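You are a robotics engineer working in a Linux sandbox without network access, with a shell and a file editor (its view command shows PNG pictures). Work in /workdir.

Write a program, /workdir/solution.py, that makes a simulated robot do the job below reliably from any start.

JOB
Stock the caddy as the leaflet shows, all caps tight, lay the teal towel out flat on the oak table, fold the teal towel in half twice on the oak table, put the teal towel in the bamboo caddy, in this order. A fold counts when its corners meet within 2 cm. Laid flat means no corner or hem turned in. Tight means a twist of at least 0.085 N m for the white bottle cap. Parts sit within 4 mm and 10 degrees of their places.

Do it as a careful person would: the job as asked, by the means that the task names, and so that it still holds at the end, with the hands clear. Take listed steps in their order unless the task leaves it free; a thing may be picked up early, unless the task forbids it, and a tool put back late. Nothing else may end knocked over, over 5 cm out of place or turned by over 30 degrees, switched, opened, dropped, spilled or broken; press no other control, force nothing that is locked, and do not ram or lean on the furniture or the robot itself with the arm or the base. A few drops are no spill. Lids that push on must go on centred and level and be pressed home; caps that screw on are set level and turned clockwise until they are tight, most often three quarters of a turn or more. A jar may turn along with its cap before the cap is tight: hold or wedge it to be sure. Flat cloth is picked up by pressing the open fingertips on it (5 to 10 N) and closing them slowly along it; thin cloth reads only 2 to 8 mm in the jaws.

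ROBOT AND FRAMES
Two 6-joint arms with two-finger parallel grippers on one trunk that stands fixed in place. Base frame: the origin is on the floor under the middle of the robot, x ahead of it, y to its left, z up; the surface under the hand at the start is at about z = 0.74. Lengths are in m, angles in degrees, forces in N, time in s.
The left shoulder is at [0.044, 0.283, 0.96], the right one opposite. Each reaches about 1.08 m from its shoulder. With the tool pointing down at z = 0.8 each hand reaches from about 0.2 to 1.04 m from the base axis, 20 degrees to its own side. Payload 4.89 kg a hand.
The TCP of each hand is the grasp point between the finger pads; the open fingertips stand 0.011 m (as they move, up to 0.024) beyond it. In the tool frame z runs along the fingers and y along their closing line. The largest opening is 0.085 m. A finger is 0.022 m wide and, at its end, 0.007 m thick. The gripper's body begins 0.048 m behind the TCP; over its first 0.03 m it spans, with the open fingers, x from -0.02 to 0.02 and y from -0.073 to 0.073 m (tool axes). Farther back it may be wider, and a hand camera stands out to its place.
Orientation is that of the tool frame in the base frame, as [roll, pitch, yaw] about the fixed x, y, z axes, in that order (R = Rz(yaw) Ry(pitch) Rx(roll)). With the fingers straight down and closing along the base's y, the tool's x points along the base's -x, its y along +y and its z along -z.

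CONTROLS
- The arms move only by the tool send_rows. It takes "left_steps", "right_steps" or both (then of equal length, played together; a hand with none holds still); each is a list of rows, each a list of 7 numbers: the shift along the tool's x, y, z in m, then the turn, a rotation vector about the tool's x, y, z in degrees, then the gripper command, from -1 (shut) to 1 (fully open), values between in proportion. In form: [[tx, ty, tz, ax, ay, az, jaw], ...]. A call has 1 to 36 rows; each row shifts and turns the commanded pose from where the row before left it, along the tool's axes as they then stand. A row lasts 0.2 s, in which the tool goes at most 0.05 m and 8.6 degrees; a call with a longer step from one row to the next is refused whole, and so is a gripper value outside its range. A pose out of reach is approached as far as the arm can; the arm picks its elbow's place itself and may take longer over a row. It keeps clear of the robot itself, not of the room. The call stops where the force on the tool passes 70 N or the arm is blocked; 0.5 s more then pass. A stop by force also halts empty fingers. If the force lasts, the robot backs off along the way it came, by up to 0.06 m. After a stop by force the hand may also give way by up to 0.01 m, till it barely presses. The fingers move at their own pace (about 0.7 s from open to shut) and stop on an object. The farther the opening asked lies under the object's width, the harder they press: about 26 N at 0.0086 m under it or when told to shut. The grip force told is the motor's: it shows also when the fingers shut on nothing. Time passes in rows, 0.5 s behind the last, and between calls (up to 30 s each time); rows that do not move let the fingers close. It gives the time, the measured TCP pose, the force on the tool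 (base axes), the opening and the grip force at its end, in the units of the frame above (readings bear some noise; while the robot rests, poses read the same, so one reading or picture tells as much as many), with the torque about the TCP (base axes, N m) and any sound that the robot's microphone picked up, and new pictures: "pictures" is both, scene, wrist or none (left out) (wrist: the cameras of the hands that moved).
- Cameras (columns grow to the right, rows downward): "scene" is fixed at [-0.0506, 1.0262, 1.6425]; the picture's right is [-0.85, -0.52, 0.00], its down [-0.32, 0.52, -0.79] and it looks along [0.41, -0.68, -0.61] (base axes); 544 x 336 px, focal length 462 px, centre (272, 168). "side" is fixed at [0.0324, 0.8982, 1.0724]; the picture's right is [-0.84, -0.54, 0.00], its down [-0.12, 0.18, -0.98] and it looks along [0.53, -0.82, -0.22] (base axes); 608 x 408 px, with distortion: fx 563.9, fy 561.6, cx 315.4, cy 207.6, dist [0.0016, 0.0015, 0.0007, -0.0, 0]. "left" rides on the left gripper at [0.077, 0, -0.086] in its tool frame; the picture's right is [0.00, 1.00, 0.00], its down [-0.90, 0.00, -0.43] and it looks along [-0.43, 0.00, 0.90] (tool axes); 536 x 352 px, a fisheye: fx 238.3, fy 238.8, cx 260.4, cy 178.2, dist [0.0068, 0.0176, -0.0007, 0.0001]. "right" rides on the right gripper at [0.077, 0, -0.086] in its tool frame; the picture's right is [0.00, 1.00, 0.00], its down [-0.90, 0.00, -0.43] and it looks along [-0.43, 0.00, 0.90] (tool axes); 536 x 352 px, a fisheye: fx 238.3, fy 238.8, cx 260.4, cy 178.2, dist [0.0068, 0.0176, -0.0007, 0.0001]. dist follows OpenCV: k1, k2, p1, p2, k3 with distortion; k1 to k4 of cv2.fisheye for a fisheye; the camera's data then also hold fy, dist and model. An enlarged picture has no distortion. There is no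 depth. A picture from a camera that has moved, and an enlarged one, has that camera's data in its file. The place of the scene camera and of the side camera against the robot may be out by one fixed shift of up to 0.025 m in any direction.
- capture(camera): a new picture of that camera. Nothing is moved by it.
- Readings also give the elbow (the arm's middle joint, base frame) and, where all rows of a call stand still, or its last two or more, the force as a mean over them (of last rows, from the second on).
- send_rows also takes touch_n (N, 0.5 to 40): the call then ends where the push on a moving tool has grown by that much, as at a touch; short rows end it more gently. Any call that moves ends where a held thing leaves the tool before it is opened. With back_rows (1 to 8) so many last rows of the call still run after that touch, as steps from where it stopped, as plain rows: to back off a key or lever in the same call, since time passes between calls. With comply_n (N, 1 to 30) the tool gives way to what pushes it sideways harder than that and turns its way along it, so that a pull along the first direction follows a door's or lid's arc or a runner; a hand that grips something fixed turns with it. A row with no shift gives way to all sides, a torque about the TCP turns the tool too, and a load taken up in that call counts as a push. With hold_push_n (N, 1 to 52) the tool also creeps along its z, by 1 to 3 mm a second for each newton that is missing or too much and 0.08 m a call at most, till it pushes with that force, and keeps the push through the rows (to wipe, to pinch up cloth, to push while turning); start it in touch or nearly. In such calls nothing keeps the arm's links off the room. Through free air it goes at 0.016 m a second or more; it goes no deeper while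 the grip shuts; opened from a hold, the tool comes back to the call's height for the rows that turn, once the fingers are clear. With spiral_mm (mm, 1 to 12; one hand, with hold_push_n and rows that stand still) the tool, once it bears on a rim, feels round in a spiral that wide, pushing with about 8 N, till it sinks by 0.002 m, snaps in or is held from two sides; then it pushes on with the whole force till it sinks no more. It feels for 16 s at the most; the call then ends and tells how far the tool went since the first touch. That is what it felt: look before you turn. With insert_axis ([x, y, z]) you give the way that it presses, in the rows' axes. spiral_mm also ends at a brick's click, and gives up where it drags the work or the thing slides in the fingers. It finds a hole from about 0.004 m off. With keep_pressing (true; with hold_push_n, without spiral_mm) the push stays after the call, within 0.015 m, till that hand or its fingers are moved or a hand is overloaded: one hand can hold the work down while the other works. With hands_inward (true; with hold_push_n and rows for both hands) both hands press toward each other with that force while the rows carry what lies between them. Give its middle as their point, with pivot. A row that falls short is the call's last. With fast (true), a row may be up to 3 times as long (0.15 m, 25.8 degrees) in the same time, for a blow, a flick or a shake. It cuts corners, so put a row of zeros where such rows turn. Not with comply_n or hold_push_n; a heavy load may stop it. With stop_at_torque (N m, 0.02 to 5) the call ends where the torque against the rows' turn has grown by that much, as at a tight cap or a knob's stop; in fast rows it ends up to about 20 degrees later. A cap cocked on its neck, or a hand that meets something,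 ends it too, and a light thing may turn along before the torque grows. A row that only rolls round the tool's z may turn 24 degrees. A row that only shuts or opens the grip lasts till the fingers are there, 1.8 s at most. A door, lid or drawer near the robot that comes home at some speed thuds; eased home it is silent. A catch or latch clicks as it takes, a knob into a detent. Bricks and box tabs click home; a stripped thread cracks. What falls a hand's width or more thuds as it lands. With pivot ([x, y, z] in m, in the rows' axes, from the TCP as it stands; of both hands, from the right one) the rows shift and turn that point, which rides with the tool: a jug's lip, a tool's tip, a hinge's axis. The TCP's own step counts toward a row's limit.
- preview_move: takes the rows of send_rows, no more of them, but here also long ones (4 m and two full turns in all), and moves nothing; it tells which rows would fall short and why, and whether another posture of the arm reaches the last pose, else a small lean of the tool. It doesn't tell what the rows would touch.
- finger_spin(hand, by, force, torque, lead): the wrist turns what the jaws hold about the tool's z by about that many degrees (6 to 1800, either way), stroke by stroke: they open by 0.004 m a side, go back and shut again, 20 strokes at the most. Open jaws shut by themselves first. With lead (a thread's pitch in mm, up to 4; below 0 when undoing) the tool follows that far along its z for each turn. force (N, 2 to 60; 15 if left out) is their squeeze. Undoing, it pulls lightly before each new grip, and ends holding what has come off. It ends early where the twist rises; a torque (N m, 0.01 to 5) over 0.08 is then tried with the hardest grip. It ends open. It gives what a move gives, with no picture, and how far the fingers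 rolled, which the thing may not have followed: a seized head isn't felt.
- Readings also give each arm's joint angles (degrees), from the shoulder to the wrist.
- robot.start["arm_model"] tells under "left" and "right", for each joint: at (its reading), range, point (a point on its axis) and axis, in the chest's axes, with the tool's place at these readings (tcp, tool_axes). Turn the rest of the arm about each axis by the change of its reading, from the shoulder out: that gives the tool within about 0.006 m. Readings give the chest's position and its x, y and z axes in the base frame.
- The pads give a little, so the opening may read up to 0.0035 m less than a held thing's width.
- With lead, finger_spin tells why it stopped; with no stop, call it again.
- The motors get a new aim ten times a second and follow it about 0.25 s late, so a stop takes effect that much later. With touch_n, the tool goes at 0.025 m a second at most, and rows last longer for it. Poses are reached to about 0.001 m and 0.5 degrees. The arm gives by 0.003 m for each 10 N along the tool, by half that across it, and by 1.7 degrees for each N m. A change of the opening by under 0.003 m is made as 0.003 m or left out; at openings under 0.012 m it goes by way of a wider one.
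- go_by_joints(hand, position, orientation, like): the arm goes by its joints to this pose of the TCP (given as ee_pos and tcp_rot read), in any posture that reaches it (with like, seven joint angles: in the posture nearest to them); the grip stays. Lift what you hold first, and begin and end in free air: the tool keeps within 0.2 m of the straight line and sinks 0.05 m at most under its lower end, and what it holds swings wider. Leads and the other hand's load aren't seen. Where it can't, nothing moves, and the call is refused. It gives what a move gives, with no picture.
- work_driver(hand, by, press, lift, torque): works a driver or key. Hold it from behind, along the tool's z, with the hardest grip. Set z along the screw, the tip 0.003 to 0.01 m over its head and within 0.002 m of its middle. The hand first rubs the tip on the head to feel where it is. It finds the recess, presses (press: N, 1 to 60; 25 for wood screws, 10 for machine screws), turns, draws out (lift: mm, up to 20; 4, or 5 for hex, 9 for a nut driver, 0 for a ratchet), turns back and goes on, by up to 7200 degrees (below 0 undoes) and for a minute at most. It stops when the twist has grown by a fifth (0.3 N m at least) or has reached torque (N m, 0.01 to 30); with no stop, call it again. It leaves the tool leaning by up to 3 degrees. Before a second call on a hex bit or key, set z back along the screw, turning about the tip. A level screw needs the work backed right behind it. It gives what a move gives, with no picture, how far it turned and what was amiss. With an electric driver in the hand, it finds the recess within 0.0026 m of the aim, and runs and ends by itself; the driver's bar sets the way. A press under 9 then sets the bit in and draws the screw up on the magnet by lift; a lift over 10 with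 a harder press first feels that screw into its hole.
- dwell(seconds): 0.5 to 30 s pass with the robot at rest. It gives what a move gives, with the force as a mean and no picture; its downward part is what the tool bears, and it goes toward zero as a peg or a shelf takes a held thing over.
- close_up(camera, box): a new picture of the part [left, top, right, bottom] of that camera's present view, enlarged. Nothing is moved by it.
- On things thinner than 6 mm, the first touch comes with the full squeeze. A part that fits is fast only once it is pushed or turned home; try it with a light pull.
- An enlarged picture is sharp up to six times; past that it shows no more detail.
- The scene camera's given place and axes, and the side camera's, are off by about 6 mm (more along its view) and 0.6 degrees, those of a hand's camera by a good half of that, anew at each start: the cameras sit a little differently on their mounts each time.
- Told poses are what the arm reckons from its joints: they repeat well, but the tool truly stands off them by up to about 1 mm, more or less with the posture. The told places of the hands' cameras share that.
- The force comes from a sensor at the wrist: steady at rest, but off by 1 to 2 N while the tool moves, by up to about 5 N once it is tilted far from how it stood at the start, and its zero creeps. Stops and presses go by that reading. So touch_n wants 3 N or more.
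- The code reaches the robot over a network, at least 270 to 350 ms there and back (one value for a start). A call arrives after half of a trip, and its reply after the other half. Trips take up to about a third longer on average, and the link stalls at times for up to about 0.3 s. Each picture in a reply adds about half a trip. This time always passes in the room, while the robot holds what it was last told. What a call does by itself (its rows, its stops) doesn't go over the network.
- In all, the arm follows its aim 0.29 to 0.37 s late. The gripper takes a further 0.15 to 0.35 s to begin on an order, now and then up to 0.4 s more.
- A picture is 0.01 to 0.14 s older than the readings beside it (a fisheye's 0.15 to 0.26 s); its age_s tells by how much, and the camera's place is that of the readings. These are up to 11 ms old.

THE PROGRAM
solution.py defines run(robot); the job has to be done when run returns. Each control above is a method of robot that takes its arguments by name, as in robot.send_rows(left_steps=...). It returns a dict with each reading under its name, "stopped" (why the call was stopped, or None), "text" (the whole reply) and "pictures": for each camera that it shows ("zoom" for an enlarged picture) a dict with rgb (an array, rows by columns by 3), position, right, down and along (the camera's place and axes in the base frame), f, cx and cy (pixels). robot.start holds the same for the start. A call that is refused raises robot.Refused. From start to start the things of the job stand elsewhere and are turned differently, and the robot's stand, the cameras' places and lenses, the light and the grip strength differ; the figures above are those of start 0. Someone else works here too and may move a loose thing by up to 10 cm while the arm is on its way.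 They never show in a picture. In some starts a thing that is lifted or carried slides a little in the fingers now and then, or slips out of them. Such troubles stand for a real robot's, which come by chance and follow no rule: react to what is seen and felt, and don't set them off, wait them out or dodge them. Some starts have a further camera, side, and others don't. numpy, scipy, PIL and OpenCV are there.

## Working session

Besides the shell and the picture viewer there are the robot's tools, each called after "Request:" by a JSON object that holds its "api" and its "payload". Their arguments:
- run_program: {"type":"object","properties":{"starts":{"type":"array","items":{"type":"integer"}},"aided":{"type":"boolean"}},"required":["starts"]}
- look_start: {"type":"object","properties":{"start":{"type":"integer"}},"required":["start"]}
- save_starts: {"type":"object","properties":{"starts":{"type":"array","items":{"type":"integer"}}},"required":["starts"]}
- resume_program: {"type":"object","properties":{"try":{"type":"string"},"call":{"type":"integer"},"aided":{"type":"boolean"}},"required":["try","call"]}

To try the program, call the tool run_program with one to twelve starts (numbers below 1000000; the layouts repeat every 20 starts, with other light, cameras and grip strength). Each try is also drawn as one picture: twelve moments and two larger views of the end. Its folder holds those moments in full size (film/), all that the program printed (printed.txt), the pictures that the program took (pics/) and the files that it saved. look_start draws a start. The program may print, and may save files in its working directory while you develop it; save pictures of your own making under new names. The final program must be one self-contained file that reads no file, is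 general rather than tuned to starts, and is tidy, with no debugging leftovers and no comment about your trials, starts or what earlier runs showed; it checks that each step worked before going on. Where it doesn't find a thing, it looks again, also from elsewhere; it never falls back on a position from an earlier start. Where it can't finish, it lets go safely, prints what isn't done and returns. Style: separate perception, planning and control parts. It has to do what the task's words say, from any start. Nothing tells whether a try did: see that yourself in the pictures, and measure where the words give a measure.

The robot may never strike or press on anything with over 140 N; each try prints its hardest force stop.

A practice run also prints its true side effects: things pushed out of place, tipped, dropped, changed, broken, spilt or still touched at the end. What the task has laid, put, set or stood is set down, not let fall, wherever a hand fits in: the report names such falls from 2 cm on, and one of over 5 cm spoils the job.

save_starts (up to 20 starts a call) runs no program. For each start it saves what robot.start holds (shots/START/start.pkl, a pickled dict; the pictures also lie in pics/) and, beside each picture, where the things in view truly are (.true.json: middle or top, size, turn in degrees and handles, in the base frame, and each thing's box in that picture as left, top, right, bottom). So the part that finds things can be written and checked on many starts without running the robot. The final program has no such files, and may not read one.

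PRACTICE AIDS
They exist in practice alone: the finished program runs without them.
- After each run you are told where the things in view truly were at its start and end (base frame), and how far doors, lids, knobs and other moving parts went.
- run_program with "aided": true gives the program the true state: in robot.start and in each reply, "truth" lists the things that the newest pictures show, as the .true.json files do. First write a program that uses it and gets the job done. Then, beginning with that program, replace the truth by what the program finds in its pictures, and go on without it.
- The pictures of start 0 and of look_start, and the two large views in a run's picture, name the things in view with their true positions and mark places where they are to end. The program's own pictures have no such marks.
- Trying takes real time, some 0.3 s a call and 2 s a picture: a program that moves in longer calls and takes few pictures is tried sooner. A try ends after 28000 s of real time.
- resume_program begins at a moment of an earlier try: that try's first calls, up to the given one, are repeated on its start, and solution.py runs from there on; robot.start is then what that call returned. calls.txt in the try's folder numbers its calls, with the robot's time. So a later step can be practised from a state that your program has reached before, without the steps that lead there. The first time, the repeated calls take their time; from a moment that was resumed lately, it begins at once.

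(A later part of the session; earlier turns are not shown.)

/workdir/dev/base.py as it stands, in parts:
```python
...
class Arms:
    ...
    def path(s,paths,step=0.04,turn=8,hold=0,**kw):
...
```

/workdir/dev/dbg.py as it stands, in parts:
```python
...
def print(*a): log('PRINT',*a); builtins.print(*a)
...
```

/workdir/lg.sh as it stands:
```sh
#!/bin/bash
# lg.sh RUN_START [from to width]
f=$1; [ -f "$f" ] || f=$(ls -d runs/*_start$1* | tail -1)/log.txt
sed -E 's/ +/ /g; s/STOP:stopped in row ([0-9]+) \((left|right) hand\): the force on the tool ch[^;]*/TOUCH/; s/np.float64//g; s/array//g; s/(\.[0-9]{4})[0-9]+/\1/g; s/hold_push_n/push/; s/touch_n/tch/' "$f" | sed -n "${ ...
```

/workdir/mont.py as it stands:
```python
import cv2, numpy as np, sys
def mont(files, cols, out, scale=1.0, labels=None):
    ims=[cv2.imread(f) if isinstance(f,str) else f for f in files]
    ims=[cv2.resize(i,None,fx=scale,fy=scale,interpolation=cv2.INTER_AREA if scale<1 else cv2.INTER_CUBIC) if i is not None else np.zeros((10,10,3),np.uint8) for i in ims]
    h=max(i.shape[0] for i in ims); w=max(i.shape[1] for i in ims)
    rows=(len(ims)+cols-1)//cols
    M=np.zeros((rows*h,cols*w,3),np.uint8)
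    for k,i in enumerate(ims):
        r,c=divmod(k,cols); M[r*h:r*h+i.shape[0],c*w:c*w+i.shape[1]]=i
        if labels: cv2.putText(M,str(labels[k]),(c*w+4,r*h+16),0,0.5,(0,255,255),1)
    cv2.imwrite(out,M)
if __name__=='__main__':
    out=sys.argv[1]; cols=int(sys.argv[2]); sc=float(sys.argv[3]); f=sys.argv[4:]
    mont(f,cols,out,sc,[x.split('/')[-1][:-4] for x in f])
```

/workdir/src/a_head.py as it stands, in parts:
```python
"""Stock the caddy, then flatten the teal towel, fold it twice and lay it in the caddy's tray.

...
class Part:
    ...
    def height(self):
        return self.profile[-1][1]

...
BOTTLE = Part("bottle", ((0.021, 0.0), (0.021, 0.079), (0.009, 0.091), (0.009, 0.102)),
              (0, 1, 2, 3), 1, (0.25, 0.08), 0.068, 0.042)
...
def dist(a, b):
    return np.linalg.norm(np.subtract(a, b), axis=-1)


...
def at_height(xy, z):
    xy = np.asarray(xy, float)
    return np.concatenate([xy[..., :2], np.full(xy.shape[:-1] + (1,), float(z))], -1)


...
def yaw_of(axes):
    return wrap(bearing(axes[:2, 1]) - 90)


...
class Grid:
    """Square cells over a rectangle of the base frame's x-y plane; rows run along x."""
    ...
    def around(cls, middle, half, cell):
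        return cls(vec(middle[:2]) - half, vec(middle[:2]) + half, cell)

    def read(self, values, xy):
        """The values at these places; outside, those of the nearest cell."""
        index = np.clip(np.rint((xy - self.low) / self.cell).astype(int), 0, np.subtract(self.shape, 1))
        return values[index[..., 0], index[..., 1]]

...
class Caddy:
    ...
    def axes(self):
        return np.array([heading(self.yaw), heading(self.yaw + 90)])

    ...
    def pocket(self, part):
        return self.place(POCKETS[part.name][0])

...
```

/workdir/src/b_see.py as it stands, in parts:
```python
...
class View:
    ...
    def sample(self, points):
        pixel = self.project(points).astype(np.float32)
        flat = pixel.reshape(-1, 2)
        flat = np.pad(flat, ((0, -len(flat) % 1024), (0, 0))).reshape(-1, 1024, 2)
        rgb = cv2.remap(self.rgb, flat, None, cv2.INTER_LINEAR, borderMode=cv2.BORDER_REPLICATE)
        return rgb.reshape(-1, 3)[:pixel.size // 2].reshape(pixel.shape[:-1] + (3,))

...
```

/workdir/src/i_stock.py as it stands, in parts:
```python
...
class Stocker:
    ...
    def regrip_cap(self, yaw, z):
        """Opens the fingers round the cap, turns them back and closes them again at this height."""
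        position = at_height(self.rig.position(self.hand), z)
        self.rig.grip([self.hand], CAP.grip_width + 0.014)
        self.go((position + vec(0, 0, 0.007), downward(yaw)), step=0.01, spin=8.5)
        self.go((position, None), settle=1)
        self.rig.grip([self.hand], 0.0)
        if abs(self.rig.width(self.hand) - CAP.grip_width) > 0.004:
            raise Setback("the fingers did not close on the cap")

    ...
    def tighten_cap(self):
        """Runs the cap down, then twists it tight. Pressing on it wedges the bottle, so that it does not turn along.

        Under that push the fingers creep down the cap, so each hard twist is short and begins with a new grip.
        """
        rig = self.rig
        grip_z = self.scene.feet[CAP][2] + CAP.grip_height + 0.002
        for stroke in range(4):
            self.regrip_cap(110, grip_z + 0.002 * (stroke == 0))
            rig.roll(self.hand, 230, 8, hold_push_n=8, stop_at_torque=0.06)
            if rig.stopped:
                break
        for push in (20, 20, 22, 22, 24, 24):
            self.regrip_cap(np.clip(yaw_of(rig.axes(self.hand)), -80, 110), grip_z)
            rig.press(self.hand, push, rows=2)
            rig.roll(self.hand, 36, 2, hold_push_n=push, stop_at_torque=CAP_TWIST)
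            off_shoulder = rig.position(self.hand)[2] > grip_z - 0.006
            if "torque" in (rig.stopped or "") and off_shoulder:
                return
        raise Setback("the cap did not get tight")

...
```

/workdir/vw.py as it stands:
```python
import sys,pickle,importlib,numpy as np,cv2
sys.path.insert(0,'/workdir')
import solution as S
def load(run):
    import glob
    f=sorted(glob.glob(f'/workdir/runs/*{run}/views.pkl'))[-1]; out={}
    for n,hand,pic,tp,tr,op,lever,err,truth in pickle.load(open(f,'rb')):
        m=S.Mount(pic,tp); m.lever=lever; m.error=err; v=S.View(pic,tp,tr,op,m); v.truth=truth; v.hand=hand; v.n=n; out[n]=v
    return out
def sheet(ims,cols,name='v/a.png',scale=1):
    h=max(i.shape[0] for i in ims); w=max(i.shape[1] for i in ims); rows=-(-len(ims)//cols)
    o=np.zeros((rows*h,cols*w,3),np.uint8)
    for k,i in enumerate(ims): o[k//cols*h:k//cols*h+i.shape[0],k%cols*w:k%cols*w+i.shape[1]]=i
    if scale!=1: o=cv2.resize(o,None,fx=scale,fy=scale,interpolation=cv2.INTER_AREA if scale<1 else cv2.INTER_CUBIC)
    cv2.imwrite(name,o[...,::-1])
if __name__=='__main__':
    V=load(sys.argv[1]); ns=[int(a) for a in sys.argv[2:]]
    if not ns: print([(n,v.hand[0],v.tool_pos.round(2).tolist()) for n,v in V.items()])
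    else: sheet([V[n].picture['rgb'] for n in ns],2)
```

```bash
cd /workdir; ./lg.sh 42 | grep -E "^(14[3-9]|15[0-5]|18[7-9]|19[0-3]) " | cut -c1-120; for s in 31 33 40 41 43 44; do ./lg.sh $s | grep -E "push=2[024] *$" | cut -c1-120; done
```

```text
143 t309 l [0.5835 0.2391 0.8674] y-71 F[-0.2, 0.6, 0.2] T-0.02 w0.0248 g24.6 push=8 stop_at_torque=0.06 STOP:stopped in
144 t311 l [0.5835 0.2392 0.8675] y-71 F[-0.2, 0.5, -0.3] T-0.01 w0.0388 g0.0 
145 t312 l [0.5832 0.2395 0.8746] y-71 F[0.0, 0.1, -0.3] T-0.04 w0.0388 g0.0 
146 t314 l [0.5836 0.2394 0.8692] y-71 F[-0.4, 0.3, 0.3] T-0.01 w0.0388 g0.0 
147 t315 l [0.5837 0.2395 0.8692] y-71 F[0.0, 0.2, 0.0] T-0.02 w0.0248 g25.4 
148 t317 l [0.5847 0.2392 0.8661] y-71 F[-3.3, 0.9, 15.2] T-0.04 w0.0248 g24.7 push=20 
149 t321 l [0.5845 0.2386 0.8613] y-93 F[-0.3, 0.7, 1.8] T0.0 w0.0244 g24.6 push=20 stop_at_torque=0.14 STOP:stopped in 
150 t323 l [0.5845 0.2387 0.8613] y-93 F[-0.5, 0.4, 0.3] T0.0 w0.0392 g0.0 
151 t324 l [0.585 0.2388 0.8753] y-80 F[0.0, 0.6, -0.4] T-0.02 w0.0392 g0.0 
152 t326 l [0.5844 0.2388 0.868 ] y-80 F[0.1, 0.1, -0.1] T0.01 w0.0392 g0.1 
153 t327 l [0.5845 0.2388 0.868 ] y-80 F[-0.2, -0.1, 0.0] T0.01 w0.0248 g24.7 
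154 t329 l [0.5849 0.2385 0.8655] y-80 F[-3.6, -0.2, 15.2] T-0.04 w0.0248 g25.2 push=20 
155 t332 l [0.5847 0.2388 0.8608] y-96 F[-0.5, 0.3, 1.6] T-0.02 w0.0244 g24.7 push=20 stop_at_torque=0.14 STOP:stopped i
187 t389 l [0.5814 0.2399 0.8702] y84 F[0.4, 0.3, 0.4] T-0.03 w0.0244 g25.1 push=8 stop_at_torque=0.06 STOP:stopped in r
188 t390 l [0.5813 0.2399 0.8702] y84 F[0.1, 0.2, 0.3] T-0.02 w0.0396 g0.1 
189 t392 l [0.5816 0.2402 0.8757] y84 F[0.2, 0.3, -0.4] T-0.02 w0.0396 g0.1 
190 t393 l [0.5814 0.2398 0.8679] y84 F[-0.1, 0.3, -0.2] T0.0 w0.0396 g0.1 
191 t394 l [0.5814 0.2398 0.8679] y84 F[0.2, 0.2, 0.1] T0.0 w0.0244 g25.2 
192 t396 l [0.5821 0.2397 0.868 ] y84 F[-3.7, 0.5, 20.4] T0.0 w0.0244 g24.9 push=20 
193 t398 l [0.5834 0.2394 0.8677] y75 F[-0.1, 0.7, 0.8] T0.01 w0.0244 g25.2 push=20 stop_at_torque=0.14 STOP:stopped in 
150 t302 l [0.6341 0.1915 0.8687] y86 F[-3.7, 0.6, 21.4] T0.03 w0.0248 g29.8 push=20 
146 t295 l [0.5841 0.2908 0.8689] y-75 F[-3.6, 0.4, 21.7] T0.0 w0.025 g39.0 push=20 
152 t318 l [0.5349 0.2403 0.8689] y-1 F[-4.1, 0.3, 22.0] T-0.01 w0.0248 g35.7 push=20 
151 t296 l [0.5098 0.1775 0.869 ] y101 F[-3.7, 0.4, 21.9] T-0.01 w0.0248 g30.1 push=20 
146 t281 l [0.6338 0.2921 0.8688] y-69 F[-4.1, 0.4, 20.2] T0.02 w0.0248 g35.6 push=20 
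153 t298 l [0.6352 0.292 0.8687] y-80 F[-3.7, 0.5, 20.4] T-0.03 w0.0245 g35.9 push=20 
160 t307 l [0.4491 0.1669 0.8682] y-73 F[-3.2, 1.4, 21.8] T0.03 w0.0248 g41.1 push=20 
```

```bash
cd /workdir; python3 - <<'EOF'
p='src/i_stock.py'; s=open(p).read()
s=s.replace('''        """Opens the fingers round the cap, turns them back and closes them again at this height."""
        position = at_height(self.rig.position(self.hand), z)
''','''        """Opens the fingers round the cap, turns them back and closes them over the pocket's middle."""
        position = at_height(self.scene.caddy.pocket(BOTTLE), z)
''')
s=s.replace("self.regrip_cap(np.clip(yaw_of(rig.axes(self.hand)), -80, 110), grip_z)","self.regrip_cap(100, grip_z)")
open(p,'w').write(s)
EOF
ls runs/006_start0; python3 - <<'EOF'
import glob,cv2,sys
sys.path.insert(0,'/workdir')
from mont import mont
fs=[]
for s in (0,1,2,4,10,14):
    f=sorted(glob.glob(f'/workdir/runs/006_start{s}/o*.png')); print(s,len(f)); fs+= (f+[f[-1]]*5)[:5]
mont(fs,5,'/workdir/v/a.png',0.42)
EOF
```

```text
calls.txt
film
film.png
log.txt
o01.png
o02.png
o03.png
o04.png
o05.png
pics
printed.txt
solution.py
0 5
1 5
2 5
4 4
10 5
14 5
```

View /workdir/v/a.png

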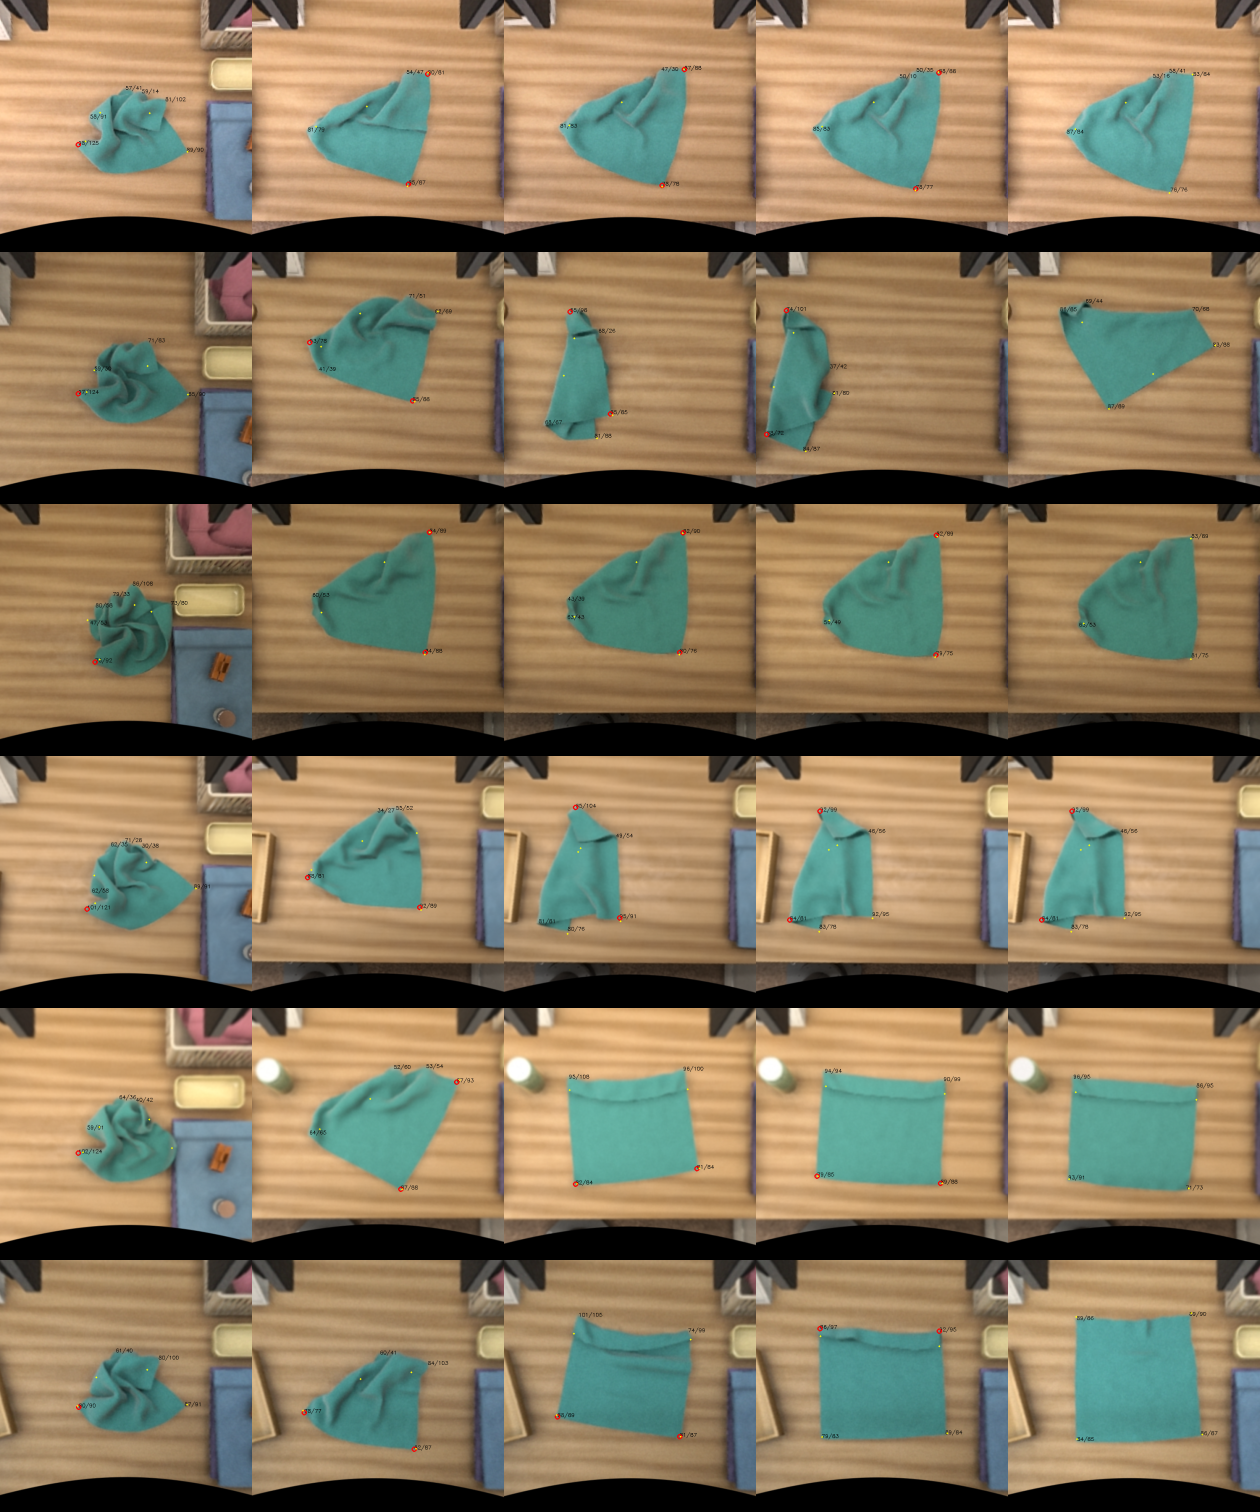

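```bash
cd /workdir; cat > e11.py <<'EOF'
from vw import *
import glob,json
def ortho(v,c,half,z,cell=0.001):
    g=S.Grid.around(c,half,cell); im=v.sample(S.at_height(g.xy,z))[::-1,::-1]
    return np.ascontiguousarray(im.clip(0,255).astype(np.uint8)),lambda p:(int(round((c[1]+half-p[1])/cell)),int(round((c[0]+half-p[0])/cell)))
if __name__=='__main__':
  ims=[]
  for s in (40,41,42,43,44,30,31,32,33,34,35,36,37,38,39):
    V=load(f'start{s}') if s!=35 else load('026_start35'); vs=[v for v in V.values() if v.hand=='right']
    t=[t for v in vs for t in v.truth if t['name']=='teal towel'][0]; c=np.array(t['centre'][:2])
    v=min(vs,key=lambda v:S.dist(v.position[:2],c))
    im,px=ortho(v,c,0.17,0.755)
    key=[k for k in t if 'corner' in k][0]
    for k,p in enumerate(t[key]):
        p=np.array(p); q=v.position+(p-v.position)*(0.755-v.position[2])/(p[2]-v.position[2])
        cv2.circle(im,px(q),2,(255,255,0),-1); cv2.putText(im,'%d'%k+('^' if p[2]>0.75 else ''),px(q),0,0.45,(255,0,0),1)
    cv2.putText(im,str(s),(3,14),0,0.5,(0,0,0),1); ims.append(im)
  sheet(ims,5,scale=0.85); print(t)
EOF
python3 e11.py
```

```text
{'name': 'teal towel', 'centre': [0.551, -0.383, 0.76], 'corners': [[0.464, -0.458, 0.756], [0.583, -0.481, 0.751], [0.632, -0.333, 0.748], [0.476, -0.276, 0.743]], 'top_z': 0.796, 'own_corners': [[0.572, -0.296, 0.743], [0.595, -0.427, 0.742], [0.55, -0.436, 0.779], [0.476, -0.276, 0.743]], 'lies_open': 0.35}
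```

View /workdir/v/a.png

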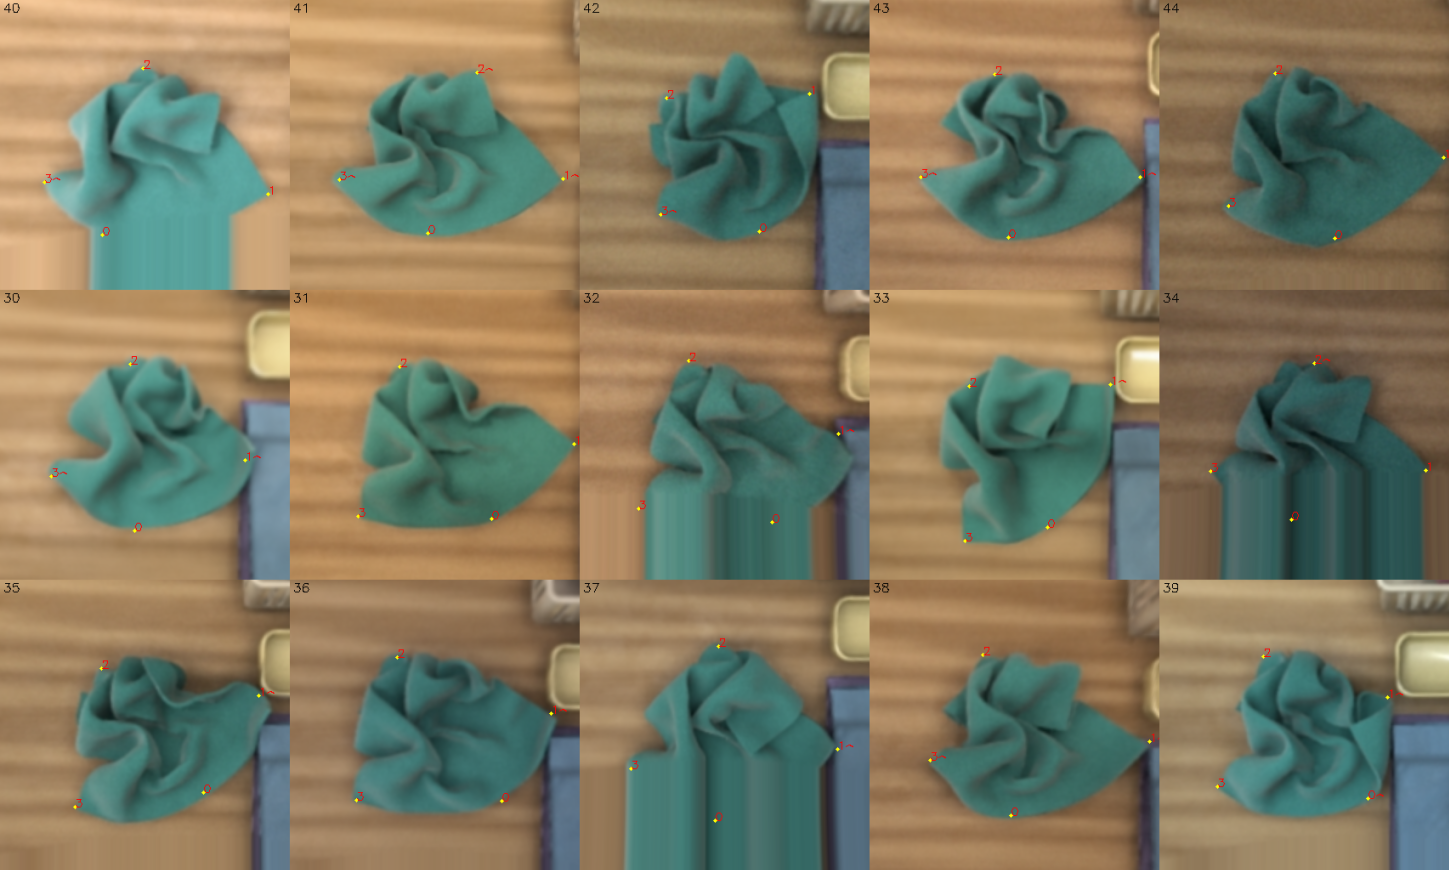

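```bash
cd /workdir; python3 - <<'EOF'
import pickle,numpy as np
s=pickle.load(open('shots/0/start.pkl','rb'))
for h in('left','right'):
    m=s['arm_model'][h]
    print(h,{k:v for k,v in m.items() if k!='joints'} if isinstance(m,dict) else '')
    for j in m['joints']: print(j)
EOF
grep -h "truth\|towel" runs/006_start14/log.txt | tail -3 | cut -c1-250; cat dev/exp022.py
```

```text
left {'at': [6.56, -2.0, 0.0, 104.36, 102.31, 90.05, 6.51], 'range': [[-170.0, 170.0], [-95.0, 112.0], [0.0, 0.0], [2.0, 164.0], [-66.0, 273.0], [-170.0, 170.0], [-175.0, 175.0]], 'point': [[0.06, 0.42, 0.0], [0.0443, 0.2829, 0.0], [0.0443, 0.2829, 0.0], [0.0445, 0.4147, 0.4247], [0.4249, 0.371, 0.3408], [0.4104, 0.2449, 0.3408], [0.5097, 0.2335, 0.2407]], 'axis': [[0.0, 0.0, -1.0], [0.1142, 0.9935, 0.0], [0.0, 0.0, 0.0], [0.1142, 0.9935, 0.0], [-0.1142, -0.9935, 0.0], [0.9935, -0.1142, -0.0009], [0.0008, -0.001, 1.0]], 'slides': [False, False, False, False, False, False, False], 'tcp': [0.5095, 0.2337, 0.0987], 'tool_axes': [[-1.0, 0.0008, 0.0008], [0.0008, 1.0, 0.001], [-0.0008, 0.001, -1.0]]}
def lean(f,deg): return Rot.from_rotvec(V(-f[1],f[0],0)*deg,degrees=True).as_matrix()
def tip(p,z,R): return V(p[0],p[1],TZ+z)-0.024*R[:,2]
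def carry(A,G,E,f,t1,zend,peak=0.115):
    W=[(0.06,0.025,0),(0.18,0.055,.1),(0.38,0.10,.4),(0.58,peak,.7),(0.8,0.08,1)]
    def wp(h,t,z,ta):
        R=lean(f,t1*ta)@down(G[h][1]); return (tip(G[h][0]+(E[h]-G[h][0])*t,z,R),R,None)
    A.path({h:[wp(h,*x) for x in W] for h in G},step=0.02); tc(A)
    A.path({h:[wp(h,1,zend,1)] for h in G},step=0.015,pictures='wrist'); tc(A)
    A.path({h:[(None,None,0.025)] for h in G},pictures='wrist'); tc(A)
    A.path({h:[(A.pos(h)-A.R(h)[:,2]*0.07,None,None)] for h in G})
def run(robot):
    A=Arms(robot); h='right'; u=rot('z',16)[:2,1]
    A.go(h,A.pos(h)+V(*(-0.003*u),0.004),None,0.075,pictures='wrist'); A.grip(h,0.075,pictures='wrist'); tc(A)
    A.go(h,A.pos(h)+V(0,0,0.1),pictures='wrist'); tc(A)
  File "<stdin>", line 6, in <module>
KeyError: 'joints'
```

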